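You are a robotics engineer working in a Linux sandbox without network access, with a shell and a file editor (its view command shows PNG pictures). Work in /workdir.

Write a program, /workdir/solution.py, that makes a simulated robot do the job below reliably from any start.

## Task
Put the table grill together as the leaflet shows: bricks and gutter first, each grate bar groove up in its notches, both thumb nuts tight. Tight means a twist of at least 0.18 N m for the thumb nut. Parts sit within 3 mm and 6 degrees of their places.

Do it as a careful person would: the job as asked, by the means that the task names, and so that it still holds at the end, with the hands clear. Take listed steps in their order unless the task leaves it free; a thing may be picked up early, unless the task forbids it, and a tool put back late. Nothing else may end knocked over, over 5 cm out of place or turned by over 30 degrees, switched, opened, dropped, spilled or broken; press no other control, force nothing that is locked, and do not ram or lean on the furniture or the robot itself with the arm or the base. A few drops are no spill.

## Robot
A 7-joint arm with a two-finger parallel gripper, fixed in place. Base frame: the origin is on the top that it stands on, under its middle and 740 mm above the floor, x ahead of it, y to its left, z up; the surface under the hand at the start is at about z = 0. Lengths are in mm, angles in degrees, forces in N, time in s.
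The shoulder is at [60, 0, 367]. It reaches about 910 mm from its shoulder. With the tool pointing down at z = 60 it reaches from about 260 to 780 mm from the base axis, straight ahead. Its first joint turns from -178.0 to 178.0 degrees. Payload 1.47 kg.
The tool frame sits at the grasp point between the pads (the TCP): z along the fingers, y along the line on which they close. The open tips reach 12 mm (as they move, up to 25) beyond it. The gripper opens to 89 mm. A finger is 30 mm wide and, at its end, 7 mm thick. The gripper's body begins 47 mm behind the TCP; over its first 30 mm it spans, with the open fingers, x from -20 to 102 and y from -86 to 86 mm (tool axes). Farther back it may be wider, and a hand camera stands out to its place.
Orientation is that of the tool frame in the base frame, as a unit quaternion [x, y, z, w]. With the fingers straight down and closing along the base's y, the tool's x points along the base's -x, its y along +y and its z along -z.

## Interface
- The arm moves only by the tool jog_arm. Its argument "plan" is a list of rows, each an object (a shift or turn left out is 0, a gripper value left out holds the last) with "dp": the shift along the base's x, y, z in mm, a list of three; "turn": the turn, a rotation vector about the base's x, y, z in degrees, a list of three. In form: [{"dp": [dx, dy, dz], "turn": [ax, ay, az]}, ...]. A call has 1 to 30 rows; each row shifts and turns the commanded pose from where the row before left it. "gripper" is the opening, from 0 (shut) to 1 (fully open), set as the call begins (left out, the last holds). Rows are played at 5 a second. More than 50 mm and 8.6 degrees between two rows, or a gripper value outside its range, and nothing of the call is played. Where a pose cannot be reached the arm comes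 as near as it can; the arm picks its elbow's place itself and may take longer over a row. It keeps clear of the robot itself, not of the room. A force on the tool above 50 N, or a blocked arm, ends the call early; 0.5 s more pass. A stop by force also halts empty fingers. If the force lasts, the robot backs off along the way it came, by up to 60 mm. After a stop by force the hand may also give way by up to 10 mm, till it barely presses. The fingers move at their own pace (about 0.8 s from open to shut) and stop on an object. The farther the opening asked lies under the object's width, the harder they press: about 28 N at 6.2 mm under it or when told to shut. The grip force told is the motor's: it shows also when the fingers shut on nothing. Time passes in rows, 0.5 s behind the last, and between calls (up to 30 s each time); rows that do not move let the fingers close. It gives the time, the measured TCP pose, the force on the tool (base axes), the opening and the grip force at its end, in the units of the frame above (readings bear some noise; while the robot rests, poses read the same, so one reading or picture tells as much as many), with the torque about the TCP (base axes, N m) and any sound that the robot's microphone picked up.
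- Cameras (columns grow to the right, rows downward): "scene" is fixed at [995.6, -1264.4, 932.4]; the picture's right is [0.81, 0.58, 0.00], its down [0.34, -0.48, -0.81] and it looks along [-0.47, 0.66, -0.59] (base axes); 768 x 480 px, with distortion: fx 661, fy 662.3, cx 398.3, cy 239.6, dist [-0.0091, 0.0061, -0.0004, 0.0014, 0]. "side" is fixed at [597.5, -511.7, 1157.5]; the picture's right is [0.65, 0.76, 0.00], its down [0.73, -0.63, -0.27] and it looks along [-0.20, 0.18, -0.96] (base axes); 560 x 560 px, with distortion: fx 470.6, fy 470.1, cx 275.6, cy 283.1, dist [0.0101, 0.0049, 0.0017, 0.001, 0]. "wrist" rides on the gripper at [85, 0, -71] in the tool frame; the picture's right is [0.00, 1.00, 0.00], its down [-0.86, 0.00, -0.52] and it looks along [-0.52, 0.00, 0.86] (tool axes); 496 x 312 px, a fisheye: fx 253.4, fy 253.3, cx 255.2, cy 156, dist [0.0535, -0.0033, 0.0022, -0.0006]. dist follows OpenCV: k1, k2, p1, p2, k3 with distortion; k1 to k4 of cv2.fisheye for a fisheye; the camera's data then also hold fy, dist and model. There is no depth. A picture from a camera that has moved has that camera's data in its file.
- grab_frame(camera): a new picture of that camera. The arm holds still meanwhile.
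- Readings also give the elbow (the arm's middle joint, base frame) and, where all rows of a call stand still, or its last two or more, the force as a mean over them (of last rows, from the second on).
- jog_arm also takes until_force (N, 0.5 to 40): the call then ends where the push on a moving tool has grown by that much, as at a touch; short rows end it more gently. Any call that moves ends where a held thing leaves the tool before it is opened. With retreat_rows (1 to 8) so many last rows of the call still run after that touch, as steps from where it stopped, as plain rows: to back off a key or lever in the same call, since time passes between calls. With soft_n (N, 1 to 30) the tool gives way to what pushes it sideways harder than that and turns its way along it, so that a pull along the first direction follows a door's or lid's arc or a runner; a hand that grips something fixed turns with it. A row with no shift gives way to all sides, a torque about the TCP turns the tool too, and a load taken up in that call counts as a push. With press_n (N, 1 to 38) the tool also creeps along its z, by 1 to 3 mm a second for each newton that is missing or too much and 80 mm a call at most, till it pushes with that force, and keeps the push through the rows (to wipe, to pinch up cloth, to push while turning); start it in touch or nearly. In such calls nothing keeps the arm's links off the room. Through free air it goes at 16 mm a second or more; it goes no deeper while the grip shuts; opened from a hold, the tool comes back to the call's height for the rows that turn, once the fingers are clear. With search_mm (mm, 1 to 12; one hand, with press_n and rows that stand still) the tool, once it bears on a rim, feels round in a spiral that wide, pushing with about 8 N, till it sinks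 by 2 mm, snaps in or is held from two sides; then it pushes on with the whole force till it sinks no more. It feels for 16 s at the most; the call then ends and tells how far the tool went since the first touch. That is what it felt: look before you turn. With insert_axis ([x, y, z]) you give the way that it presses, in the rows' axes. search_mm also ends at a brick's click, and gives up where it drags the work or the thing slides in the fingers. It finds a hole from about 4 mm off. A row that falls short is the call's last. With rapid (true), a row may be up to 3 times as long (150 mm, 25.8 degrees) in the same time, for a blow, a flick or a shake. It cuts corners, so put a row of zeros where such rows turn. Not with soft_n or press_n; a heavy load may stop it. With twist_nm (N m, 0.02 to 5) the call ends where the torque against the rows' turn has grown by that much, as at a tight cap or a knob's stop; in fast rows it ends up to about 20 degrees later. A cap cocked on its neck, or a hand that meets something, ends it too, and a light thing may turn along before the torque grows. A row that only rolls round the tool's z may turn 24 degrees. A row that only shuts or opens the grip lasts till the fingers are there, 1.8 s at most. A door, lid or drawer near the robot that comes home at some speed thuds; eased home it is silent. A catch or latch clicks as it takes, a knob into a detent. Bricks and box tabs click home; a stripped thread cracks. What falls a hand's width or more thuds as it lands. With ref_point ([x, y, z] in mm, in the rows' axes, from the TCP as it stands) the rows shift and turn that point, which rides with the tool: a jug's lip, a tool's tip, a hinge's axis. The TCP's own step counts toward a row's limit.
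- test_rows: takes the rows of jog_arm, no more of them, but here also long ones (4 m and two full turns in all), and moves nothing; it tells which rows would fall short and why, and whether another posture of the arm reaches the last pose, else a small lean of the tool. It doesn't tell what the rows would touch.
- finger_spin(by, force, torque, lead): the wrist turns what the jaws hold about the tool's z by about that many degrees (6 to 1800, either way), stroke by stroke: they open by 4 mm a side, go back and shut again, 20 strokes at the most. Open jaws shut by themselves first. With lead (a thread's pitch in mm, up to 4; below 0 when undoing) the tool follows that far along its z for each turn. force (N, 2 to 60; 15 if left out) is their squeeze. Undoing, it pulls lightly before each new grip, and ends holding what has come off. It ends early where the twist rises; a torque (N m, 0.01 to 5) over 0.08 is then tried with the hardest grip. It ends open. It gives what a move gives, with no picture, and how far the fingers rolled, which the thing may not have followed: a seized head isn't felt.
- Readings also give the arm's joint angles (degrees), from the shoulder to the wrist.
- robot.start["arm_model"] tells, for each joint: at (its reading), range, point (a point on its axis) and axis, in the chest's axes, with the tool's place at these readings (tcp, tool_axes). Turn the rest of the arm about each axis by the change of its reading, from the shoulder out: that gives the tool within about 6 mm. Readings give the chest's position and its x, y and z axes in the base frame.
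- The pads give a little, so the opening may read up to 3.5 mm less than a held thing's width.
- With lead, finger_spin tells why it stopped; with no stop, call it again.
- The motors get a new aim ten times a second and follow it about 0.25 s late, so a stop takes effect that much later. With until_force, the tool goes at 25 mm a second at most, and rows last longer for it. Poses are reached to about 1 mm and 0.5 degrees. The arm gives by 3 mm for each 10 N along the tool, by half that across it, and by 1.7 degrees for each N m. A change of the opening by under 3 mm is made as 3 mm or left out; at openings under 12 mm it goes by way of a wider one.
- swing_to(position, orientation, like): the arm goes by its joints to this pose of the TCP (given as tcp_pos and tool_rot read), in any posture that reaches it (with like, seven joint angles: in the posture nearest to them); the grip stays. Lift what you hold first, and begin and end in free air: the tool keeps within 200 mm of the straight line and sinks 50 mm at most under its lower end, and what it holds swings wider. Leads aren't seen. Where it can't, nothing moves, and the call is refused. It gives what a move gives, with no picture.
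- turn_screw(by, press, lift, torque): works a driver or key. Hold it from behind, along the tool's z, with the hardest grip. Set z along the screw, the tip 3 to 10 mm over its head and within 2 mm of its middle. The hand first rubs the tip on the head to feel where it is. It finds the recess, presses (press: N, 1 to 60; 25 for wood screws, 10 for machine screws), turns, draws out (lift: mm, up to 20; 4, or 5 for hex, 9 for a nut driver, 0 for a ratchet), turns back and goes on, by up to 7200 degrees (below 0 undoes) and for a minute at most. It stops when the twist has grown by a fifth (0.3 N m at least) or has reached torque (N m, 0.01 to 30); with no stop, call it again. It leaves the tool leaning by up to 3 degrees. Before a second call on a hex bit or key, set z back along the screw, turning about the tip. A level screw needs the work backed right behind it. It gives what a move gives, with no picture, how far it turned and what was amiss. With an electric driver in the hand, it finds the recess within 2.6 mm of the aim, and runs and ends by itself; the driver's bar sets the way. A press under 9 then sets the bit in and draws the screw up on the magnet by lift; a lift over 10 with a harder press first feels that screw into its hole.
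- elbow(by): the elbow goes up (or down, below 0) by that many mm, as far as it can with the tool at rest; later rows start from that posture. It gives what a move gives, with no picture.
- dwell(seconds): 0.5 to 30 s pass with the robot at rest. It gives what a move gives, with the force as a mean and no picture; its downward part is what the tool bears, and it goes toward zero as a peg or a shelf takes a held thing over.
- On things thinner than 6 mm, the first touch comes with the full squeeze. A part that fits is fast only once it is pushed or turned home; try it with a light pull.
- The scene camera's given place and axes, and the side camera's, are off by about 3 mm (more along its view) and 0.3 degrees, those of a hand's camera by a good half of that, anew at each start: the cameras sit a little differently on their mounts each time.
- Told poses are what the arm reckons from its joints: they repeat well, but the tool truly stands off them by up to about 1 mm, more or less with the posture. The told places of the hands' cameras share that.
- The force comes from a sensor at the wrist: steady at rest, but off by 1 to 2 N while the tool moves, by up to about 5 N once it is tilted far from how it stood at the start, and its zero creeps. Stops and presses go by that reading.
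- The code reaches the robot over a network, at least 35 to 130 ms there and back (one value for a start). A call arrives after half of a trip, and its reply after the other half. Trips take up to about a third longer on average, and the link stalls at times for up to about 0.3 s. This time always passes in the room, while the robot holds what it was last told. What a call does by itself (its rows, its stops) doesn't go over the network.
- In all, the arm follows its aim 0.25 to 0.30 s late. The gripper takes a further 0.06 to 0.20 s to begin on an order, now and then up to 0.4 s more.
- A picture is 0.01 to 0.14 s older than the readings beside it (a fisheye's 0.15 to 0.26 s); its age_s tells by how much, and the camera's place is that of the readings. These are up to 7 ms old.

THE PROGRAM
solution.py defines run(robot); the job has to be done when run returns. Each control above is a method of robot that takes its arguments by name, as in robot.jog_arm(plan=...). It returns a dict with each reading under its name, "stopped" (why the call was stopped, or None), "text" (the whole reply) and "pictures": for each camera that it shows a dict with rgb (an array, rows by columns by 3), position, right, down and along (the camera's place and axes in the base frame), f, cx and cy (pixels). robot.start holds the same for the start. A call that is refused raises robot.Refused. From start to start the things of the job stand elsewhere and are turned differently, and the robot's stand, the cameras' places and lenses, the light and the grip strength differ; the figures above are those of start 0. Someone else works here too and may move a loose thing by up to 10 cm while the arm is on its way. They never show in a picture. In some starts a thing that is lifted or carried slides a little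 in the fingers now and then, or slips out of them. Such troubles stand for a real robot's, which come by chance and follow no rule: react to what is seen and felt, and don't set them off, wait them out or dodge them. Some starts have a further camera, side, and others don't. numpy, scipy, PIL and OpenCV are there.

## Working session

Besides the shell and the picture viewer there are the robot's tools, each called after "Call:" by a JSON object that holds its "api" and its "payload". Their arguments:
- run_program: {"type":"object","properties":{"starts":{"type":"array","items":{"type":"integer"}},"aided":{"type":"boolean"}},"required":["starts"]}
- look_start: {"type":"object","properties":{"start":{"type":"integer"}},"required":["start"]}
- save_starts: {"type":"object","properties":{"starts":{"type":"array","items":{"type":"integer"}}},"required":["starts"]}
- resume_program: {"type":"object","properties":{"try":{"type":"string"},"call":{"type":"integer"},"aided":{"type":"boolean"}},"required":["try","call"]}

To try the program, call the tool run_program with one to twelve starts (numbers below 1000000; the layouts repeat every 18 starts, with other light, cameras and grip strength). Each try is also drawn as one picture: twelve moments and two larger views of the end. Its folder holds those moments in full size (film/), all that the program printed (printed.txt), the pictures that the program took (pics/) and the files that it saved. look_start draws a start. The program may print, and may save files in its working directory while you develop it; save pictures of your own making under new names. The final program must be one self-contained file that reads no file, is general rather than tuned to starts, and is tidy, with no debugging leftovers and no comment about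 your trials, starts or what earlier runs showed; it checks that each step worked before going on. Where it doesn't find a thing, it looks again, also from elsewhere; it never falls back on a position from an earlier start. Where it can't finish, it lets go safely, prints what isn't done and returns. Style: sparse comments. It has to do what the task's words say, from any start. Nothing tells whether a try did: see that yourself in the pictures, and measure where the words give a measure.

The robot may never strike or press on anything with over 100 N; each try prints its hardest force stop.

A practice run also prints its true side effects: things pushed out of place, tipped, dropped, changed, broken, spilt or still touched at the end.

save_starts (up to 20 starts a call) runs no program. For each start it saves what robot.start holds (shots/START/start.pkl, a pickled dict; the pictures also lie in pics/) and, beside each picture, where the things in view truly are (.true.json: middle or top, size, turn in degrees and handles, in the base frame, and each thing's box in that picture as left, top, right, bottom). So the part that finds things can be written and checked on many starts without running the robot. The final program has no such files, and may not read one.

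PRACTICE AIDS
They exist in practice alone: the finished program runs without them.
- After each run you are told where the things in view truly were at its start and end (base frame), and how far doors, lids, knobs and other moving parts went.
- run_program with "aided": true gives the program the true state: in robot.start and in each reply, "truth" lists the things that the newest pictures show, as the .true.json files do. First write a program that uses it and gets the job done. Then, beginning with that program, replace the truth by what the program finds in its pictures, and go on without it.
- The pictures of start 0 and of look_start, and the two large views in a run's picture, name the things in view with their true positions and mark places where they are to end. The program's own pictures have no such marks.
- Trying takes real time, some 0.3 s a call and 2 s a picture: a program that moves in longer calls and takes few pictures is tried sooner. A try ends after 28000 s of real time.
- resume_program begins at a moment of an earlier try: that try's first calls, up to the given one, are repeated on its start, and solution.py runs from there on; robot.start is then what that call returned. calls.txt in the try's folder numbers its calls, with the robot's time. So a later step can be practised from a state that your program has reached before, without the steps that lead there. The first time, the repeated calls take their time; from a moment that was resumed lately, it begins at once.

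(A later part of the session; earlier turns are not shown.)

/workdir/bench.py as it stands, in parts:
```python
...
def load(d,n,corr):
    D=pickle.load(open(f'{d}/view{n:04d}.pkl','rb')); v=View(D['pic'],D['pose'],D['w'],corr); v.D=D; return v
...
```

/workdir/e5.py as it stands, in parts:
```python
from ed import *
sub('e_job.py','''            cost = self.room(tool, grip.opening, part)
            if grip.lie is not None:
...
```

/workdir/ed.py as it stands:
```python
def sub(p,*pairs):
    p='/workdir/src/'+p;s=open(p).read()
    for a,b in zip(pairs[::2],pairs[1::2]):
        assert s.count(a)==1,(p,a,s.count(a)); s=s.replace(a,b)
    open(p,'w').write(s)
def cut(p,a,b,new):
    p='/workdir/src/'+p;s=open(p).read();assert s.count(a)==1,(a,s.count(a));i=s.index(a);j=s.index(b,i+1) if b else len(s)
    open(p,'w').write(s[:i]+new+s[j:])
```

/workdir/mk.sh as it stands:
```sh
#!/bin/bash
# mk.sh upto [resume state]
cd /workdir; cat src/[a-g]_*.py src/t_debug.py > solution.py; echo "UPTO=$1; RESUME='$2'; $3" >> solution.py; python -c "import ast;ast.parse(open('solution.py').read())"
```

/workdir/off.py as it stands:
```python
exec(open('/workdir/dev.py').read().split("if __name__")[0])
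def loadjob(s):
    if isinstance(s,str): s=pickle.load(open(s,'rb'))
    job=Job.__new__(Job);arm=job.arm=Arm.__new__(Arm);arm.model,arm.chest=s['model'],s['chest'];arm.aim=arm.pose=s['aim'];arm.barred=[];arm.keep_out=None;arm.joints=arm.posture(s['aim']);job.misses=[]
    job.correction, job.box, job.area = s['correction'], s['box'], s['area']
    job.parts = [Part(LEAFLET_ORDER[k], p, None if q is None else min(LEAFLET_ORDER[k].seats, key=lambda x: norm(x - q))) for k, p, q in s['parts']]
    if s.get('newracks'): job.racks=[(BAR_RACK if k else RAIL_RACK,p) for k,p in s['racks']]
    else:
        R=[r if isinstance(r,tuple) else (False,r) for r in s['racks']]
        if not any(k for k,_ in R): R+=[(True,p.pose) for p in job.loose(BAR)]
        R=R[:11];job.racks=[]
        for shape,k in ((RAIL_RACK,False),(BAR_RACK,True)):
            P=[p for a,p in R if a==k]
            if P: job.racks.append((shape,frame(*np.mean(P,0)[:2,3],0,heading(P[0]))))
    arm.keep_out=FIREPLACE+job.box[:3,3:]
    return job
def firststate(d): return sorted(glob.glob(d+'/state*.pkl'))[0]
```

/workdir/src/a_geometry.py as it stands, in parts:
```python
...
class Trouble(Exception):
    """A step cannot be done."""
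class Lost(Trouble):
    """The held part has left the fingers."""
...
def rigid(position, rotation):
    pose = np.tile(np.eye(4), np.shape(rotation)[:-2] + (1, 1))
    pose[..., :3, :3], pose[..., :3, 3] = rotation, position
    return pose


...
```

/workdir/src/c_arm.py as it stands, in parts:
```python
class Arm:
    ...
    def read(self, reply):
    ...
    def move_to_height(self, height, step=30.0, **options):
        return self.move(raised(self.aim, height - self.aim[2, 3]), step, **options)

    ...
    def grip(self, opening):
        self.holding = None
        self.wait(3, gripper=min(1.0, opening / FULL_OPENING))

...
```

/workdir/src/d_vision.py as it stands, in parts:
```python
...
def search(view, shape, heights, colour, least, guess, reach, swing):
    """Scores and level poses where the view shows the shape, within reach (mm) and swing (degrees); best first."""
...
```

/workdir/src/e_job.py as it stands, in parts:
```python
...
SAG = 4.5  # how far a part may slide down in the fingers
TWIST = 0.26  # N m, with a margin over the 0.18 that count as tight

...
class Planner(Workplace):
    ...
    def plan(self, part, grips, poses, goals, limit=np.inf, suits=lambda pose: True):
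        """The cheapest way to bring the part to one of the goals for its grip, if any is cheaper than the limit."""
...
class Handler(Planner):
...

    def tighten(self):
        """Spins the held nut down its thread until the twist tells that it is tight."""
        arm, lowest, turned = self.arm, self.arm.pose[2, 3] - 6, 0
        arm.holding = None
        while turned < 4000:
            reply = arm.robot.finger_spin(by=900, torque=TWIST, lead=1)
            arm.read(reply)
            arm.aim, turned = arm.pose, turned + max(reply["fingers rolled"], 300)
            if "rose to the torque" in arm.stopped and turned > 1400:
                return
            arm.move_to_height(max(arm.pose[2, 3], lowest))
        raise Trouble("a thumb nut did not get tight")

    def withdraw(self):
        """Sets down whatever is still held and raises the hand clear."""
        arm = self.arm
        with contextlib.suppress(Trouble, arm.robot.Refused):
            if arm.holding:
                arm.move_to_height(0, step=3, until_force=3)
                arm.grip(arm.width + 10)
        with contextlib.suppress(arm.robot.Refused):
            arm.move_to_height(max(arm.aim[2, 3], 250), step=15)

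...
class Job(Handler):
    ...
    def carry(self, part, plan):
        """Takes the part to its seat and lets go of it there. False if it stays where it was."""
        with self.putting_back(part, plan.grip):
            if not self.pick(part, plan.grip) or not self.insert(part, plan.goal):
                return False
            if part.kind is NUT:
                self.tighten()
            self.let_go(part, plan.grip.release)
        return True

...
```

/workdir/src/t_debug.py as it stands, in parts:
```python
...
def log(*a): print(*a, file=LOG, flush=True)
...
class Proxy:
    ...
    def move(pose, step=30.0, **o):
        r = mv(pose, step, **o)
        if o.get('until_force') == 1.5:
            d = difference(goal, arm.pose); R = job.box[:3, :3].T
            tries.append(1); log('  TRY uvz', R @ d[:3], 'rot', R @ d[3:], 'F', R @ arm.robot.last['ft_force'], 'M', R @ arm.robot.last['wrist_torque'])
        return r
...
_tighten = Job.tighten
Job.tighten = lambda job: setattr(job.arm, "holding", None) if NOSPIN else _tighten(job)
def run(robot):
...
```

```bash
cd /workdir; sed -n 895,927p runs/048_start87/log.txt | cut -c1-260; cat > sp.py <<'E'
import re,glob,sys
for f in sorted(glob.glob('runs/04[0-9]_start*/log.txt')):
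    L=open(f).read().split('\n'); out=[]; last=None; cur=None
    for l in L:
        m=re.search(r'#(\d+) t=\S+ (\w+) .*p=\[([^\]]*)\] w=([\d.]+)',l)
        if not m: continue
        p=[float(x) for x in m[3].split(',')]
        if m[2]=='finger_spin':
            if cur is None: cur=last; out.append('| z0 %.1f:'%cur[2])
            r=re.search(r'fingers rolled=([\d.]+)',l)
            out.append('%+.1f(%.1f,%s)'%(p[2]-cur[2],((p[0]-cur[0])**2+(p[1]-cur[1])**2)**.5,r and r[1][:-2]))
        elif m[2]=='swing_to': cur=None
        last=p
    if out: print(f[5:16],' '.join(out[:12]))
E
python sp.py
```

```text
    #477 t=793.2 jog_arm 3 {'gripper': 0.43355855855855857} p=[263.2, -181.1, 190.1] w=38.9/0.1 F=[-0.1, 0.2, -0.1] M=[-0.03, -0.02, -0.03] 
    #478 t=797.4 swing_to 0 {} p=[420.4, -219.7, 184.0] w=38.9/0.1 F=[-0.3, -0.1, -0.4] M=[0.02, -0.06, -0.03] J=[-28   5  -4 138   0  38 -32] 
    #479 t=798.4 jog_arm 2 {} p=[420.3, -219.7, 184.0] w=38.9/0.0 F=[-0.2, 0.0, -0.3] M=[0.0, -0.03, -0.03] 
  LOOK 480 aim error [-0.23  0.15  0.03  0.11  0.34  0.11]
  search thumb nut [1.75]
  refine thumb nut share 0.96 change [ 0.14  0.13  0.   -0.    0.    0.  ] at [ 420.67 -219.72    0.  ] -0.00
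    #481 t=804.4 jog_arm 26 {'until_force': 8} p=[420.5, -220.0, 59.2] w=38.9/0.0 F=[0.0, 0.1, 0.0] M=[-0.02, -0.01, -0.03] 
    #482 t=805.5 jog_arm 2 {} p=[420.4, -219.9, 59.3] w=38.9/0.0 F=[0.0, 0.0, -0.2] M=[-0.01, -0.01, -0.03] 
  LOOK 483 aim error [-0.27 -0.18  0.33  0.    0.34  0.23]
  refine thumb nut share 0.81 change [-0.41  0.01  0.    0.   -0.    0.  ] at [ 420.26 -219.71    0.  ] 0.00
  THERE thumb nut True
    #484 t=808.3 jog_arm 10 {'until_force': 5} p=[420.7, -219.9, 28.7] w=38.9/0.0 F=[-0.3, 0.2, 0.0] M=[-0.03, -0.05, -0.03] 
    #485 t=809.9 jog_arm 3 {'gripper': 0.0} p=[420.7, -219.7, 29.4] w=26.9/28.0 F=[-0.5, 0.4, 0.3] M=[-0.04, -0.05, -0.03] 
    #486 t=811.2 jog_arm 3 {} p=[420.6, -219.8, 53.3] w=26.9/28.1 F=[0.0, 0.0, -0.8] M=[0.01, -0.01, -0.03] 
    #487 t=812.8 jog_arm 5 {} p=[420.2, -220.0, 184.3] w=26.9/27.7 F=[-0.3, 0.1, -0.9] M=[-0.01, -0.05, -0.03] 
  HELD True
    #488 t=815.3 swing_to 0 {} p=[231.0, -508.1, 190.5] w=26.9/27.9 F=[-0.2, 0.1, -0.9] M=[-0.01, -0.04, -0.03] J=[-70  22  -1 112   1  46 -70] 
    #489 t=817.1 jog_arm 2 {} p=[229.7, -508.5, 190.4] w=26.9/27.6 F=[-0.2, -0.2, -0.8] M=[0.04, -0.04, -0.03] 
  LOOK 490 aim error [ 0.45  0.17 -0.45  0.08  0.09  0.09]
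  refine thumb nut share 0.54 change [-0.    0.19 -0.49 -0.01 -0.01 -0.  ] at [ 229.61 -508.63  161.49] -1.37
  INHAND thumb nut 0 lifted
  refine box share 0.66 change [ 0.03  0.36  0.   -0.   -0.    0.11] at [ 233.02 -345.09   -0.05] 88.64
    #491 t=818.3 jog_arm 1 {} p=[229.8, -508.4, 164.7] w=26.9/28.0 F=[-0.4, 0.3, -0.6] M=[-0.04, -0.07, -0.04] 
    #492 t=819.9 jog_arm 5 {'until_force': 2} p=[228.9, -508.6, 152.4] w=26.9/28.0 F=[-0.4, 0.0, -0.8] M=[0.0, -0.07, -0.03] 
    #493 t=825.0 jog_arm 30 {'until_force': 1.5} p=[229.4, -508.2, 135.6] w=26.9/27.4 F=[0.0, 0.5, -1.2] M=[-0.02, -0.05, -0.01] stopped in row 22: the force on the tool changed by as much as was ask
  TRY uvz [ 0.26 -0.17  6.85] rot [ 0.11 -0.07  0.1 ] F [ 0.5   0.01 -1.2 ] M [-0.05  0.02 -0.01]
  LOWER True 1
    TEXT None
    #494 t=877.0 finger_spin 0 {'by': 900, 'torque': 0.26, 'lead': 1} p=[229.4, -508.6, 137.4] w=40.3/0.0 F=[-0.2, -0.1, -0.4] M=[0.01, -0.05, -0.03]  fingers rolled=900.0 strokes=6
    #495 t=877.9 jog_arm 1 {} p=[229.4, -508.6, 137.4] w=40.3/0.1 F=[-0.1, -0.1, -0.3] M=[0.01, -0.03, -0.02] 
    TEXT the grip shut on nothing
    #496 t=945.8 finger_spin 0 {'by': 900, 'torque': 0.26, 'lead': 1} p=[230.8, -509.7, 142.1] w=0.0/22.9 F=[-0.4, 0.0, -0.1] M=[0.0, -0.08, -0.03] the grip shut on nothing fingers rolled=800.0 strokes=5
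    #497 t=946.7 jog_arm 1 {} p=[230.8, -509.7, 142.1] w=0.0/22.3 F=[-0.3, 0.1, -0.1] M=[-0.02, -0.06, -0.03] 
040_start58 | z0 135.3: -0.9(0.5,900) -0.9(0.7,900) -1.0(0.2,353)
045_start60 | z0 135.1: -2.0(1.7,900) -4.4(0.9,900) -4.7(0.6,344) | z0 134.9: -1.1(0.2,900) -3.9(0.3,900) -5.1(0.6,368)
045_start62 | z0 135.5: -3.2(0.6,900) -5.4(0.7,900) -6.5(1.4,352) | z0 135.7: -2.5(0.2,900) -5.3(0.5,900) -7.1(0.9,366)
045_start63 | z0 135.6: -2.0(1.4,900) -3.0(0.7,900) -4.5(0.3,378) | z0 135.3: -2.6(0.9,900) -5.4(1.3,900) -6.8(2.0,361)
045_start65 | z0 135.5: -2.5(0.5,900) -5.2(0.9,900) -5.7(0.9,383) | z0 135.6: -3.9(0.2,900) -7.2(0.7,900) -8.9(0.9,343)
045_start66 | z0 135.1: -3.3(0.3,900) -5.5(0.9,900) -6.5(0.6,362) | z0 135.9: -2.1(1.0,900) -4.0(1.6,900) -5.3(1.0,371)
045_start67 | z0 134.9: -1.6(0.1,900) -2.5(0.8,900) -2.3(1.1,376) | z0 135.6: -2.7(0.3,900) -5.4(0.2,900) -7.2(0.2,391)
045_start68 | z0 135.5: -3.4(0.4,900) -5.5(0.9,900) -6.0(0.5,379) | z0 135.3: -2.5(0.3,900) -5.8(0.7,900) -8.9(0.8,390)
045_start69 | z0 135.4: -2.8(0.2,900) -7.0(0.8,900) -6.8(1.1,379) | z0 136.3: -3.1(1.1,900) -6.1(0.2,900) -6.9(0.2,384)
046_start70 | z0 135.7: -2.2(0.4,900) -4.3(0.2,900) -4.9(0.4,402) | z0 135.8: -1.6(0.8,900) -4.6(0.5,900) -6.1(0.1,376)
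046_start71 | z0 135.6: -1.6(0.3,900) -4.9(0.5,900) -6.4(0.8,344) | z0 136.1: -2.9(0.6,900) -5.6(0.4,900) -6.4(2.3,380)
046_start72 | z0 135.2: -3.0(0.2,900) -5.9(0.4,900) -5.6(0.9,385) | z0 136.2: -3.5(0.8,900) -6.6(1.0,900) -6.3(1.6,387)
046_start73 | z0 135.7: -1.9(0.4,900) -3.9(0.8,900) -4.1(1.1,375) | z0 135.3: -3.5(0.2,900) -5.0(0.3,900) -6.2(0.7,361)
046_start74 | z0 135.0: -1.7(0.6,900) -5.3(0.6,900) -8.5(1.3,344) | z0 135.6: -3.2(0.4,900) -8.0(0.5,900) -8.2(0.6,381)
046_start75 | z0 135.2: -3.0(0.0,900) -5.2(0.5,900) -5.8(0.9,377) | z0 135.1: -0.9(0.4,900) -3.9(0.4,900) -4.6(0.2,493)
046_start76 | z0 135.8: -1.3(0.9,900) -3.1(0.6,900) -3.2(1.3,353)
046_start77 | z0 135.2: -2.2(0.7,900) -4.6(1.2,900) -4.9(1.6,367) | z0 135.5: -2.1(0.6,900) -5.5(1.0,900) -6.8(0.6,361)
046_start78 | z0 134.5: -2.2(0.9,900) -4.0(0.4,900) -4.6(0.8,344) | z0 135.5: -2.1(0.6,900) -4.6(0.8,900) -6.3(0.8,363)
047_start76 | z0 135.5: -2.3(0.7,900) -3.6(0.3,900) -4.1(0.4,353) | z0 135.8: -3.2(0.5,900) -5.5(0.7,900) -7.2(1.1,353)
048_start81 | z0 135.0: -2.2(0.5,900) -3.7(0.7,900) -4.6(1.1,337) | z0 135.5: -2.6(0.4,900) -5.6(0.9,900) -8.7(0.9,360)
048_start82 | z0 135.2: -2.4(0.4,900) -5.1(0.4,900) -6.7(0.3,368) | z0 135.6: -2.5(0.5,900) -5.3(0.7,900) -7.6(0.5,373)
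048_start83 | z0 135.0: -1.5(1.3,900) -3.4(0.6,900) -3.8(0.2,337) | z0 135.5: -2.1(0.6,900) -5.8(0.4,900) -7.1(0.5,357)
048_start84 | z0 135.8: -2.6(1.7,900) -5.1(0.7,900) -4.6(0.3,363) | z0 135.9: -1.8(0.9,900) -5.1(0.2,900) -5.1(1.1,396)
048_start85 | z0 135.5: -2.2(0.6,900) -4.4(0.3,900) -5.3(1.0,376) | z0 135.3: -2.2(0.3,900) -4.9(0.7,900) -6.2(0.4,391)
048_start86 | z0 134.6: -1.8(1.3,900) -2.9(1.5,900) -4.1(0.9,375) | z0 135.5: -2.5(0.1,900) -4.9(0.1,900) -6.2(0.4,380)
048_start87 | z0 135.6: +1.8(0.4,900) +6.5(2.1,800) +6.5(2.1,0) +6.5(2.1,0) +6.5(2.1,0) +6.5(2.1,0) +6.5(2.1,0) +6.5(2.1,0) +6.5(2.1,0) +6.5(2.1,0)
048_start88 | z0 135.5: -3.5(1.4,900) -6.4(1.4,900) -9.3(1.3,409) | z0 137.1: -3.2(0.7,900) -6.2(0.4,900) -7.2(0.1,413)
048_start89 | z0 135.2: -3.1(0.3,900) -5.8(0.8,900) -6.4(0.6,343) | z0 135.6: -2.0(0.4,900) -4.9(0.5,900) -6.9(0.5,370)
```

```bash
cd /workdir; ls runs/048_start87/ runs/048_start87/film | grep -v "^view\|^drop" | head -60; cat vw.py
```

```text
runs/048_start87/:
calls.txt
film
film.png
fits.pkl
log.txt
pics
printed.txt
solution.py
state0024.pkl
state0060.pkl
state0083.pkl
state0106.pkl
state0131.pkl
state0158.pkl
state0188.pkl
state0211.pkl
state0234.pkl
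state0257.pkl
state0280.pkl
state0303.pkl
state0326.pkl
state0349.pkl
state0372.pkl
state0422.pkl
state0452.pkl
state0476.pkl

runs/048_start87/film:
00_0s.png
01_40s.png
02_78s.png
03_102s.png
04_149s.png
05_213s.png
06_306s.png
07_428s.png
08_598s.png
09_700s.png
10_877s.png
11_973s.png
"""vw.py run:call ... : the whole views of sightings with the found pose"""
exec(open('/workdir/off.py').read())
ims=[]
for a in sys.argv[1:]:
    r,n=a.split(':');r=r.replace('_','_start');d=pickle.load(open(f'runs/{r}/drop{int(n):04d}.pkl','rb'));kind=LEAFLET_ORDER[d['kind']]
    row=[draw(loadview(r,k),[(kind.shape,d['found'])] if d['found'] is not False else [],1) for k in d['views']]
    ims+=row+[0*row[0]]*(3-len(row))
sheet(ims,3)
```

View /workdir/runs/048_start87/film.png

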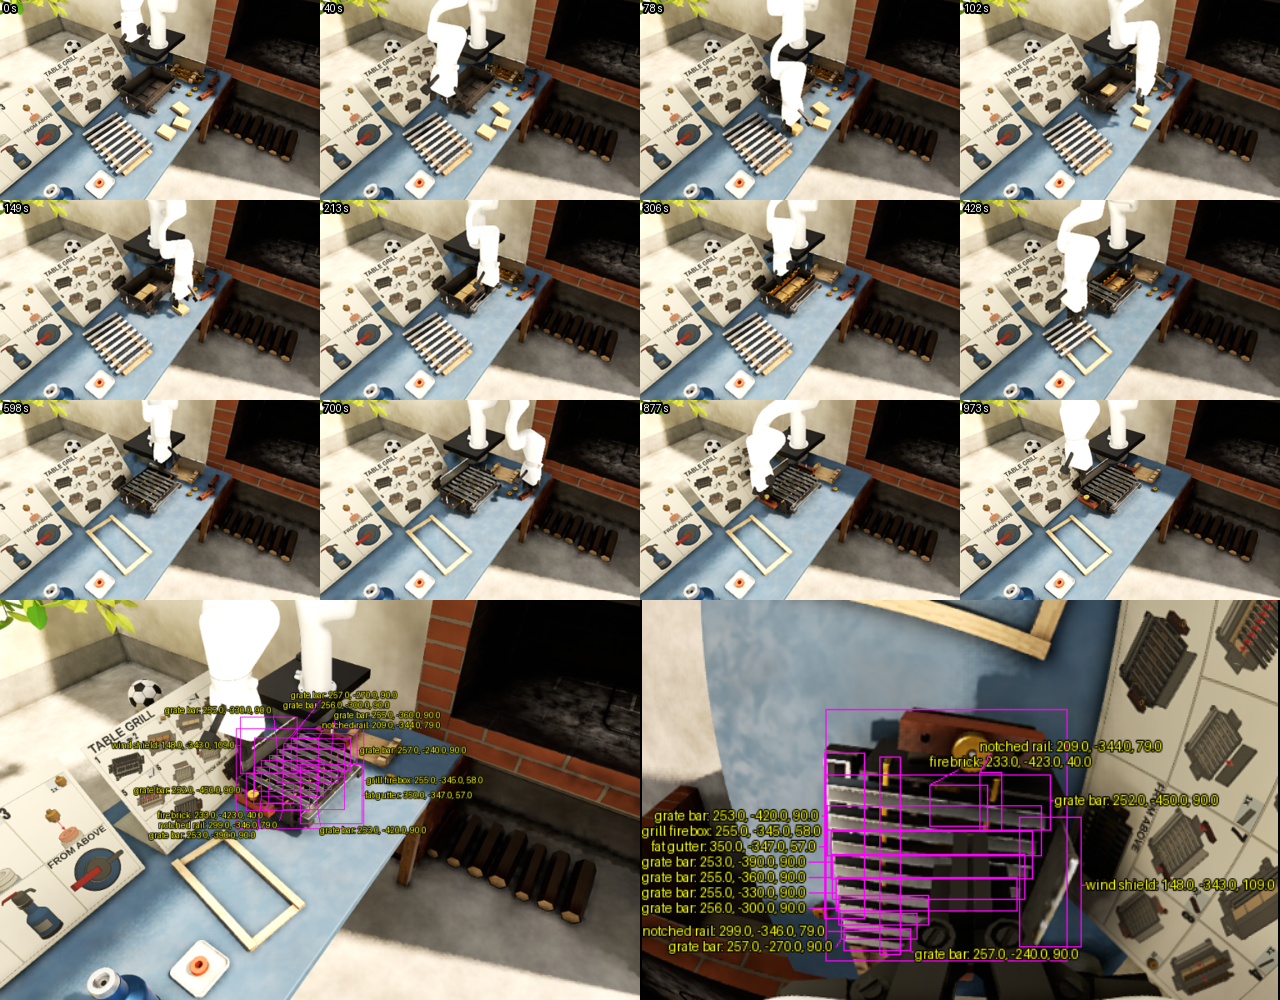

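```bash
cd /workdir; rm -rf src_old048; cp -r src src_old048; cat > e.py <<'E'
from ed import *
cut('e_job.py','    def tighten(self):','    def withdraw(self):','''    def tighten(self, opening):
        """Spins the held nut down its thread until the twist tells that it is tight."""
        arm, start, turned, misses = self.arm, self.arm.pose[:3, 3], 0, 0
        arm.holding = None
        while turned < 4000:
            reply = arm.robot.finger_spin(by=450, torque=TWIST, lead=PITCH)
            arm.read(reply)
            arm.aim, turned = arm.pose, turned + max(reply["fingers rolled"], 150)
            if "rose to the torque" in arm.stopped and turned > 1400:
                return
            misses = misses + 1 if arm.width < opening / 2 else 0
            if misses:
                arm.grip(opening)
            if misses > 1:
                arm.move_to_height(arm.aim[2, 3] + 50)
                raise Lost("a thumb nut has come off its stud")
            place = start - (0, 0, min(PITCH * turned / 360, 6))  # the hand drifts while it spins
            arm.move(rigid(place, arm.aim[:3, :3]), step=1, until_force=5)
        raise Trouble("a thumb nut did not get tight")

''')
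sub('e_job.py','self.tighten()','self.tighten(plan.grip.opening)',
'TWIST = 0.26 ','PITCH = 1  # of the studs\' thread\nTWIST = 0.26 ')
sub('t_debug.py','Job.tighten = lambda job: setattr(job.arm, "holding", None) if NOSPIN else _tighten(job)','Job.tighten = lambda job, o: setattr(job.arm, "holding", None) if NOSPIN else _tighten(job, o)')
E
cat ed.py; python e.py; sed -n '/def tighten/,/def withdraw/p' src/e_job.py; ./mk.sh 7 /workdir/runs/048_start87/state0476.pkl ''
```

```text
def sub(p,*pairs):
    p='/workdir/src/'+p;s=open(p).read()
    for a,b in zip(pairs[::2],pairs[1::2]):
        assert s.count(a)==1,(p,a,s.count(a)); s=s.replace(a,b)
    open(p,'w').write(s)
def cut(p,a,b,new):
    p='/workdir/src/'+p;s=open(p).read();assert s.count(a)==1,(a,s.count(a));i=s.index(a);j=s.index(b,i+1) if b else len(s)
    open(p,'w').write(s[:i]+new+s[j:])
    def tighten(self, opening):
        """Spins the held nut down its thread until the twist tells that it is tight."""
        arm, start, turned, misses = self.arm, self.arm.pose[:3, 3], 0, 0
        arm.holding = None
        while turned < 4000:
            reply = arm.robot.finger_spin(by=450, torque=TWIST, lead=PITCH)
            arm.read(reply)
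            arm.aim, turned = arm.pose, turned + max(reply["fingers rolled"], 150)
            if "rose to the torque" in arm.stopped and turned > 1400:
                return
            misses = misses + 1 if arm.width < opening / 2 else 0
            if misses:
                arm.grip(opening)
            if misses > 1:
                arm.move_to_height(arm.aim[2, 3] + 50)
                raise Lost("a thumb nut has come off its stud")
            place = start - (0, 0, min(PITCH * turned / 360, 6))  # the hand drifts while it spins
            arm.move(rigid(place, arm.aim[:3, :3]), step=1, until_force=5)
        raise Trouble("a thumb nut did not get tight")

    def withdraw(self):
```

Call:
{"api": "resume_program", "payload": {"try": "048_start87", "call": 476}}

```text
start 87: the program ran to its end; ended at 1234 s after 69 calls; force stops 0; side effects: none; picture: runs/049_start87/film.png
truly, at the start (base frame, mm): grill firebox middle [255.0, -345.0, 58.0], turned 89.0 degrees; firebrick middle [458.0, -508.0, 11.0], turned 178.0 degrees; firebrick middle [491.0, -425.0, 11.0], turned -172.0 degrees; firebrick middle [436.0, -343.0, 11.0], turned 166.0 degrees; fat gutter middle [345.0, 49.0, 11.0], turned -178.0 degrees; notched rail middle [303.0, -113.0, 20.0], turned -177.0 degrees; notched rail middle [300.0, -68.0, 20.0], turned -177.0 degrees; wind shield middle [298.0, -22.0, 50.0], turned -177.0 degrees; grate bar middle [428.0, -695.0, 18.0], turned 169.0 degrees; grate bar middle [392.0, -688.0, 18.0], turned 169.0 degrees; grate bar middle [357.0, -681.0, 18.0], turned 169.0 degrees; grate bar middle [322.0, -674.0, 18.0], turned 169.0 degrees; grate bar middle [286.0, -667.0, 18.0], turned 169.0 degrees; grate bar middle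 [251.0, -661.0, 18.0], turned 169.0 degrees; grate bar middle [216.0, -654.0, 18.0], turned 169.0 degrees; grate bar middle [180.0, -647.0, 18.0], turned 169.0 degrees
truly, at the end (base frame, mm): grill firebox middle [255.0, -345.0, 58.0], turned 89.0 degrees; firebrick middle [235.0, -346.0, 40.0], turned 89.0 degrees; firebrick middle [233.0, -423.0, 40.0], turned -91.0 degrees; firebrick middle [236.0, -266.0, 40.0], turned 89.0 degrees; fat gutter middle [350.0, -347.0, 57.0], turned 89.0 degrees; notched rail middle [299.0, -346.0, 79.0], turned 89.0 degrees; notched rail middle [209.0, -344.0, 79.0], turned 89.0 degrees; wind shield middle [148.0, -343.0, 109.0], turned 89.0 degrees; grate bar middle [252.0, -450.0, 90.0], turned 89.0 degrees; grate bar middle [253.0, -420.0, 90.0], turned 89.0 degrees; grate bar middle [253.0, -390.0, 90.0], turned 89.0 degrees; grate bar middle [255.0, -360.0, 90.0], turned 89.0 degrees; grate bar middle [255.0, -330.0, 90.0], turned 89.0 degrees; grate bar middle [256.0, -300.0, 90.0], turned 89.0 degrees; grate bar middle [256.0, -270.0, 90.0], turned -91.0 degrees; grate bar middle [257.0, -240.0, 90.0], turned -91.0 degrees
[0, 0, 0, 0, 0, 0, 0]
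```

```bash
cd /workdir; grep "finger_spin\|jog_arm.*until_force': 5" runs/049_start87/log.txt | cut -c1-250
```

```text
    #484 t=808.4 jog_arm 10 {'until_force': 5} p=[421.1, -219.9, 29.0] w=38.9/0.2 F=[-0.2, -0.1, 0.0] M=[0.02, -0.05, -0.03] 
    #494 t=854.3 finger_spin 0 {'by': 450, 'torque': 0.26, 'lead': 1} p=[229.3, -508.5, 136.7] w=40.9/0.0 F=[-0.1, 0.2, -0.3] M=[-0.03, -0.02, -0.03]  fingers rolled=450.0 strokes=4
    #495 t=855.5 jog_arm 3 {'until_force': 5} p=[229.6, -508.3, 134.2] w=40.9/0.1 F=[0.0, -0.1, -0.2] M=[0.02, 0.0, -0.02] 
    #496 t=885.0 finger_spin 0 {'by': 450, 'torque': 0.26, 'lead': 1} p=[229.6, -508.5, 134.7] w=40.3/0.1 F=[-0.1, 0.0, 0.0] M=[0.0, -0.02, -0.03]  fingers rolled=450.0 strokes=4
    #497 t=886.1 jog_arm 2 {'until_force': 5} p=[229.6, -508.8, 132.5] w=40.3/0.1 F=[0.0, -0.2, -0.2] M=[0.03, -0.01, -0.03] 
    #498 t=923.9 finger_spin 0 {'by': 450, 'torque': 0.26, 'lead': 1} p=[229.5, -507.4, 133.2] w=40.3/0.1 F=[-0.2, 0.1, -0.4] M=[-0.01, -0.05, -0.03]  fingers rolled=450.0 strokes=4
    #499 t=924.9 jog_arm 2 {'until_force': 5} p=[229.4, -508.9, 131.9] w=40.3/0.0 F=[-0.2, -0.2, 0.1] M=[0.03, -0.04, -0.03] 
    #500 t=954.8 finger_spin 0 {'by': 450, 'torque': 0.26, 'lead': 1} p=[230.1, -508.8, 132.7] w=38.4/0.1 F=[-0.3, 0.2, -0.2] M=[-0.03, -0.05, -0.03]  fingers rolled=450.0 strokes=4
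    #501 t=956.1 jog_arm 3 {'until_force': 5} p=[229.6, -508.2, 130.5] w=38.4/0.1 F=[-0.2, 0.0, -0.2] M=[0.0, -0.04, -0.03] 
    #502 t=992.3 finger_spin 0 {'by': 450, 'torque': 0.26, 'lead': 1} p=[229.4, -509.2, 131.8] w=38.4/0.1 F=[-0.2, -0.2, -0.3] M=[0.02, -0.03, -0.03] the twist at the wrist rose to the torque asked for fingers rolled=377.0 strokes=4
    #513 t=1010.8 jog_arm 10 {'until_force': 5} p=[426.4, -167.1, 29.3] w=38.4/0.1 F=[-0.2, 0.1, -0.2] M=[-0.02, -0.04, -0.02] J=[-24  29  -1 141   1  10  65] 
    #531 t=1066.8 finger_spin 0 {'by': 450, 'torque': 0.26, 'lead': 1} p=[238.2, -182.2, 136.4] w=38.4/0.1 F=[-0.2, 0.0, -0.1] M=[0.01, -0.05, -0.03]  fingers rolled=450.0 strokes=4
    #532 t=1067.8 jog_arm 2 {'until_force': 5} p=[238.4, -182.2, 135.2] w=38.4/0.0 F=[-0.1, 0.0, -0.1] M=[0.0, -0.02, -0.03] 
    #533 t=1105.3 finger_spin 0 {'by': 450, 'torque': 0.26, 'lead': 1} p=[238.5, -182.1, 134.6] w=38.4/0.1 F=[-0.3, -0.2, -0.1] M=[0.02, -0.05, -0.03]  fingers rolled=450.0 strokes=4
    #534 t=1106.3 jog_arm 2 {'until_force': 5} p=[238.4, -182.1, 133.6] w=38.4/0.1 F=[-0.4, -0.2, -0.1] M=[0.03, -0.06, -0.03] 
    #535 t=1135.8 finger_spin 0 {'by': 450, 'torque': 0.26, 'lead': 1} p=[238.0, -182.5, 133.1] w=38.4/0.1 F=[-0.3, -0.1, -0.1] M=[0.02, -0.05, -0.03]  fingers rolled=450.0 strokes=4
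    #536 t=1136.9 jog_arm 2 {'until_force': 5} p=[237.9, -182.4, 131.9] w=38.4/0.1 F=[-0.4, -0.1, -0.1] M=[0.01, -0.06, -0.03] 
    #537 t=1174.2 finger_spin 0 {'by': 450, 'torque': 0.26, 'lead': 1} p=[238.5, -182.9, 130.3] w=38.4/0.1 F=[-0.3, 0.0, -0.2] M=[-0.01, -0.04, -0.03]  fingers rolled=450.0 strokes=4
    #538 t=1175.2 jog_arm 2 {'until_force': 5} p=[238.2, -182.3, 131.4] w=38.4/0.0 F=[-0.3, -0.1, 0.1] M=[0.01, -0.05, -0.03] 
    #539 t=1204.9 finger_spin 0 {'by': 450, 'torque': 0.26, 'lead': 1} p=[238.4, -182.5, 129.9] w=38.4/0.1 F=[-0.2, -0.1, -0.3] M=[0.0, -0.03, -0.03]  fingers rolled=450.0 strokes=4
    #540 t=1205.8 jog_arm 1 {'until_force': 5} p=[237.8, -181.8, 129.8] w=38.4/0.1 F=[-0.2, -0.4, -0.2] M=[0.07, -0.03, -0.03] 
    #541 t=1227.8 finger_spin 0 {'by': 450, 'torque': 0.26, 'lead': 1} p=[238.8, -183.3, 129.6] w=38.4/0.0 F=[-0.4, 0.2, 0.0] M=[-0.03, -0.07, -0.03] the twist at the wrist rose to the torque asked for fingers rolled=42.0 strokes=3
```

```bash
cd /workdir; grep -n "FELL\|DONE\|SIGHT" runs/048_start80/log.txt | tail -30 | cut -c1-200; awk '/#56[0-9] |#57[0-2] /' runs/048_start80/log.txt | cut -c1-220; ls runs/048_start80/pics | tail -70 | grep png | head -40 | tr '\n' ' '
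```

```text
139:DONE firebrick call 47 real 96
176:DONE firebrick call 70 real 133
213:DONE firebrick call 93 real 170
251:DONE fat gutter call 116 real 208
295:DONE notched rail call 140 real 254
341:DONE notched rail call 164 real 296
382:DONE grate bar call 187 real 330
423:DONE grate bar call 210 real 363
507:DONE grate bar call 265 real 458
545:DONE grate bar call 288 real 493
586:DONE grate bar call 311 real 530
627:DONE grate bar call 334 real 572
668:DONE grate bar call 357 real 614
709:DONE grate bar call 380 real 655
955:DONE wind shield call 559 real 1166
972:FELL 570 handle from [ 500. -119.  155.]
985:SIGHT handle False [574, 577, 580] [ 499.8 -118.9  167.4] h -88 tilt 0 y_z -0.00 true None
997:SIGHT handle False [584, 587, 590] [434.8  -6.3 167.4] h -88 tilt 0 y_z -0.00 true None
1009:SIGHT handle False [594, 597, 600] [ 369.8 -118.9  167.4] h -88 tilt 0 y_z -0.00 true None
1021:SIGHT handle False [604, 607, 610] [ 434.8 -231.5  167.4] h -88 tilt 0 y_z -0.00 true None
1036:SIGHT handle False [614, 617, 620] [369.8 106.3 167.4] h -88 tilt 0 y_z -0.00 true None
1048:SIGHT handle False [624, 627, 630] [ 239.8 -118.9  167.4] h -88 tilt 0 y_z -0.00 true None
1060:SIGHT handle False [634, 637, 640] [ 369.8 -344.   167.4] h -88 tilt 0 y_z -0.00 true None
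1098:DONE handle call 664 real 1365
    #560 t=905.2 jog_arm 3 {'gripper': 0.42792792792792794} p=[147.7, -341.4, 249.3] w=37.7/0.0 F=[0.5, -0.8, 0.6] M=[0.1, 0.08, 0.0] 
    #561 t=907.3 swing_to 0 {} p=[499.9, -117.8, 188.7] w=37.7/0.0 F=[0.6, -0.7, 0.5] M=[0.1, 0.09, 0.0] J=[-23  10   8 130  -2  40  75] 
    #562 t=908.5 jog_arm 2 {} p=[499.9, -117.9, 188.7] w=37.7/0.2 F=[0.7, -0.8, 0.5] M=[0.1, 0.1, 0.0] J=[-23  10   8 130  -2  40  75] 
    #564 t=914.6 jog_arm 26 {'until_force': 8} p=[499.8, -118.0, 64.3] w=37.7/0.0 F=[0.8, -0.8, 0.7] M=[0.11, 0.13, 0.01] J=[-20  28   5 131  -6  22  78] 
    #565 t=915.7 jog_arm 2 {} p=[499.6, -117.8, 64.3] w=37.7/0.1 F=[0.6, -0.9, 0.7] M=[0.13, 0.1, 0.01] J=[-20  28   5 131  -6  22  78] 
    #567 t=918.6 jog_arm 10 {'until_force': 5} p=[499.9, -118.2, 34.7] w=37.7/0.1 F=[0.7, -0.8, 0.5] M=[0.1, 0.11, 0.01] J=[-19  33   4 130  -7  18  78] 
    #568 t=920.3 jog_arm 3 {'gripper': 0.0} p=[500.0, -118.1, 34.7] w=23.9/27.7 F=[0.7, -0.8, 0.7] M=[0.14, 0.09, 0.0] J=[-19  33   4 130  -7  18  78] 
    #569 t=921.6 jog_arm 3 {} p=[499.3, -118.6, 57.9] w=23.9/28.4 F=[0.7, -0.6, 0.1] M=[0.09, 0.11, 0.0] J=[-20  29   4 131  -6  21  78] 
    #570 t=923.3 jog_arm 5 {} p=[499.8, -118.4, 190.1] w=0.0/22.9 F=[0.8, -0.9, 0.8] M=[0.13, 0.11, 0.01] J=[-21   9   6 130  -2  40  74] stopped in row 5: the held thing left the tool; the commanded pose is  heard=thud
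    #571 t=924.8 jog_arm 3 {'gripper': 0.13513513513513514} p=[499.7, -118.4, 189.8] w=12.0/0.0 F=[0.7, -0.8, 0.6] M=[0.11, 0.1, 0.01] J=[-21   9   6 130  -2  40  74]  heard=thud
    #572 t=926.4 swing_to 0 {} p=[424.4, -47.6, 257.3] w=12.0/0.0 F=[0.8, -1.0, 0.7] M=[0.14, 0.13, 0.01] J=[-52 -20  44 144  16  52  98] 
643_wrist.png 646_wrist.png 650_wrist.png 653_wrist.png 656_wrist.png 660_wrist.png 663_wrist.png 666_wrist.png 670_wrist.png 674_wrist.png 677_wrist.png 681_wrist.png 684_wrist.png 687_wrist.png 691_wrist.png 694_wrist.png 697_wrist.png 702_wrist.png 705_wrist.png 712_wrist.png 722_wrist.png 725_wrist.png 729_wrist.png 732_wrist.png 735_wrist.png 738_wrist.png 741_wrist.png 744_wrist.png 747_wrist.png 750_wrist.png 753_wrist.png 756_wrist.png 759_wrist.png 762_wrist.png 763_scene.png 
```

```bash
cd /workdir; cat dr.py; python dr.py 045; python dr.py 046; python dr.py 048
```

```text
"""one line per fall"""
import sys,re,glob
tot=[0,0]
for d in sorted(sum((glob.glob(f'/workdir/runs/{p}*') for p in sys.argv[1].split(',')),[])):
    cur=None;out=[];err=''
    for l in open(d+'/log.txt'):
        if l.startswith('FORCED'): f=l.split()[-1]; cur=(cur or '')+f' <F{f}>'
        elif 'left the tool' in l: cur=(cur or '')+' <slip>'
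        if l.startswith('FELL'): cur=(cur or '')+f' {l.split()[1]}:'+l.split(' from')[0].split()[-1]
        if cur is None: continue
        if l.startswith('SIGHT'):
            m=re.search(r'(True|False) \[.*?\] \[(.*?)\] h (\S+) tilt (\S+) y_z (\S+) true (.*)',l)
            p=[float(x) for x in m.group(2).split()];t=eval(m.group(6))
            bad=t and sum((a-b)**2 for a,b in zip(p,t[0]))>64
            cur+=' s' if m.group(1)=='False' else f' S({p[0]:.0f},{p[1]:.0f},{p[2]:.0f},t{m.group(4)})'+('?' if bad else '') if 'S(' not in cur.split('T')[-1] or bad else ' S'
        if l.startswith('TRANSFER'): cur+=' T' if 'True' in l else ' t'
        if l.startswith('DRAWN') or l.startswith('SHOVE'): cur+=' D'
        if l.startswith('  LOWER False'): cur+=' L!'
        if l.startswith('  SEATED False'): cur+=' NS'
        if l.startswith('  TRY') and 'nut' in cur: last=float(l.split(']')[0].split()[-1].strip('['))
        if l.startswith('  LOWER True') and 'nut' in cur and abs(last)>0.5: cur+=f' z{last:.0f}'
        if l.startswith('REFUSED'): cur+=' REF'
        if 'leant' in l: cur+=' LEANT'
        if l.startswith('DONE'):
            ok='GAVEUP' not in l;tot[ok]+=1
            out.append(('  ok ' if ok else '  XX ')+re.sub(r'( s){3,}',lambda m:f' s*{len(m.group(0))//2}',cur)+('' if ok else ' '+l.split('Trouble:')[1].strip()[-22:]));cur=None
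        if 'Trouble:' in l or 'Error' in l: err=l.strip()[-70:]
    if cur: out.append('  XX '+re.sub(r'( s){3,}',lambda m:f' s*{len(m.group(0))//2}',cur)+' END '+err);tot[0]+=1
    print(d.split('/')[-1]);print('\n'.join(o[:520] for o in out if len(sys.argv)<3 or 'XX' in o or '?' in o))
print('failed, ok',tot)
045_start60
  ok  <slip> 36:firebrick REF REF S(280,-310,64,t81) S T S(450,-207,27,t90) T S(450,-206,11,t0)
  ok  <slip> 291:bar S(450,-630,19,t10)
  ok  <slip> 381:bar S(344,-634,19,t9)
  ok  <slip> 517:shield S(295,23,52,t3)
  ok  <slip> 589:handle REF REF S(478,66,12,t0)
045_start61
  ok  <slip> 525:bar S(338,-636,20,t1)
  XX  <slip> 784:bar S(147,-638,8,t180) S T S(474,-286,8,t180) T t s*4 REF REF s*3 957:bar s*7 1043:bar s*7 1129:bar s*7 1230:bar s*9 S(119,-566,10,t85) s 1365:bar s*9 S s 1500:bar S s*9 S s 1642:bar s*4 S s*7 1788:bar s*5 S s*6 END <run_path>.Trouble: no grate bar was found
045_start62
  ok  <slip> 36:firebrick S(214,-294,64,t89) S T S(431,-485,11,t0)
  ok  <slip> 148:firebrick S(278,-251,61,t83) T S(406,-301,27,t90) T S(405,-345,11,t0)
045_start63
  ok  <slip> 59:firebrick S(420,-275,22,t28) S T S(416,-354,11,t0) T S(451,-398,11,t0)
  ok  <slip> 476:handle S(504,-121,12,t0) <slip> 497:handle S
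045_start64
  XX  37:firebrick S(533,-558,11,t0) T D S(565,-108,37,t90) REF T D S(564,-108,37,t90) t S REF T D S(563,-108,37,t90) REF T D S(564,-107,37,t90) REF T D S(549,-52,37,t90) T D S(564,-108,37,t90) REF T D S(563,-107,37,t90) REF T D S(563,-107,37,t90) REF T D S(564,-107,37,t90) REF T D S(564,-107,37,t90) REF T D S(565,-108,37,t90) REF T D S(564,-108,37,t90) REF T D S(565,-107,37,t90) REF T D END <run_path>.Trouble: a fallen firebrick could not be set right
045_start65

045_start66

045_start67

045_start68
  ok  <slip> 96:firebrick S(260,-206,40,t0)
  ok  147:gutter S(229,121,11,t0) S L!
  ok  <slip> 1422:shield S(277,36,52,t6)
045_start69
  ok  <slip> D D D
failed, ok [2, 14]
046_start70
  ok  <slip> 631:handle S(502,-110,12,t0)
046_start71
  ok  <slip> 58:firebrick S(468,-362,11,t0)
046_start72
  ok  <slip> 36:firebrick S(424,-474,11,t0) S D 81:firebrick S D S T S(408,-460,11,t0) T S(443,-464,11,t0)
  ok  <slip> 1213:handle S(483,61,12,t0)
046_start73

046_start74
  ok  <slip> 106:gutter S(270,105,11,t0)
  ok  <slip> 290:bar S(480,-646,20,t0)
  ok  <slip> 356:bar S(407,-642,20,t0)
  ok  <slip> 468:bar S(256,-632,19,t0)
  ok  <slip> 585:handle S(436,81,12,t0)
046_start75

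046_start76
  ok  969:bar S(344,-606,20,t6)
  ok  <slip> 1352:nut s*5 S(490,-229,15,t24) s*4 z7
046_start77
  ok  <slip> 59:firebrick S(345,-345,63,t50) S T S(487,-404,11,t0)
  ok  <slip> 260:bar S(472,-645,19,t8)
046_start78
  ok  <slip> 128:gutter S(308,96,11,t0)
  ok  <slip> 570:handle S(513,-110,12,t0)
  ok  669:nut S(515,-231,8,t0) z7
046_start79
  XX  <slip> 622:bar S(197,-633,8,t180) S D s S S T S(477,-286,8,t90) T t S(466,-8,8,t90) S <slip> s*8 876:bar s*10 S s 1015:bar S s S REF REF s*3 S S s S s S s*4 S s*4 1243:bar S s S s*3 S s s S s 1360:bar s*4 S s s 1455:bar s*8 S s s 1575:bar s*4 S s s 1652:bar s*4 S s s 1741:bar S s S s*3 S s*3 1857:bar S s S s*3 S s s S s 1982:bar s s 2015:bar s*11 2147:bar s*11 END <run_path>.Trouble: a grate bar could not be put in place
failed, ok [1, 16]
048_start80
  ok  <slip> 570:handle s*7
048_start81

048_start82

048_start83

048_start84

048_start85

048_start86

048_start87

048_start88

048_start89
  ok  <slip> 96:firebrick S(258,-230,43,t8) T S(433,-348,11,t0) <slip> 145:firebrick S
  ok  <slip> 212:rail S(294,-67,20,t1)
  ok  <slip> 327:bar S(328,-621,20,t1)
  ok  <slip> 371:bar S(296,-626,20,t0)
failed, ok [0, 5]
```

```bash
cd /workdir; rm -f v/a.png; python - <<'E'
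import cv2,numpy as np,glob
d='runs/048_start80/pics/'
fs=sorted(glob.glob(d+'56*_wrist.png')+glob.glob(d+'57*_wrist.png')+glob.glob(d+'58*_wrist.png'))[:5]
print(fs)
ims=[cv2.imread(f) for f in fs]+[cv2.resize(cv2.imread(d+'763_scene.png'),(496,312))]
cv2.imwrite('v/a.png',np.vstack([np.hstack(ims[:3]),np.hstack(ims[3:6])]))
E
```

```text
[]Traceback (most recent call last):
  File "<stdin>", line 6, in <module>
    return _nx.concatenate(arrs, 1, dtype=dtype, casting=casting)
           ~~~~~~~~~~~~~~~^^^^^^^^^^^^^^^^^^^^^^^^^^^^^^^^^^^^^^^
ValueError: need at least one array to concatenate
```

View /workdir/v/a.png

```text
The path /workdir/v/a.png does not exist. Please provide a valid path.
```

```bash
cd /workdir; rm -f v/a.png; python - <<'E'
import cv2,numpy as np,glob,pickle
d='runs/048_start80/'
ims=[pickle.load(open(d+f'view{n:04d}.pkl','rb'))['pic']['rgb'][...,::-1] for n in (563,566,574,577,580)]+[cv2.resize(cv2.imread(d+'pics/763_scene.png'),(496,312))]
cv2.imwrite('v/a.png',np.vstack([np.hstack(ims[:3]),np.hstack(ims[3:6])]))
s=pickle.load(open(d+'state0570.pkl','rb'));print(s['box'].round(2),s['area'])
for k,p,q in s['parts']:
    if q is None: print(k,p[:3,3].round())
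E
```

```text
[[ 6.0000e-02 -1.0000e+00 -0.0000e+00  2.3671e+02]
 [ 1.0000e+00  6.0000e-02 -0.0000e+00 -3.1634e+02]
 [ 0.0000e+00 -0.0000e+00  1.0000e+00  2.0000e-02]
 [ 0.0000e+00  0.0000e+00  0.0000e+00  1.0000e+00]] [[ 138.02915395  515.05305737]
 [-730.63285768  131.09580012]]
6 [ 446. -216.    0.]
6 [ 447. -125.    0.]
5 [ 500. -119.  155.]
5 [500.  76.   0.]
```

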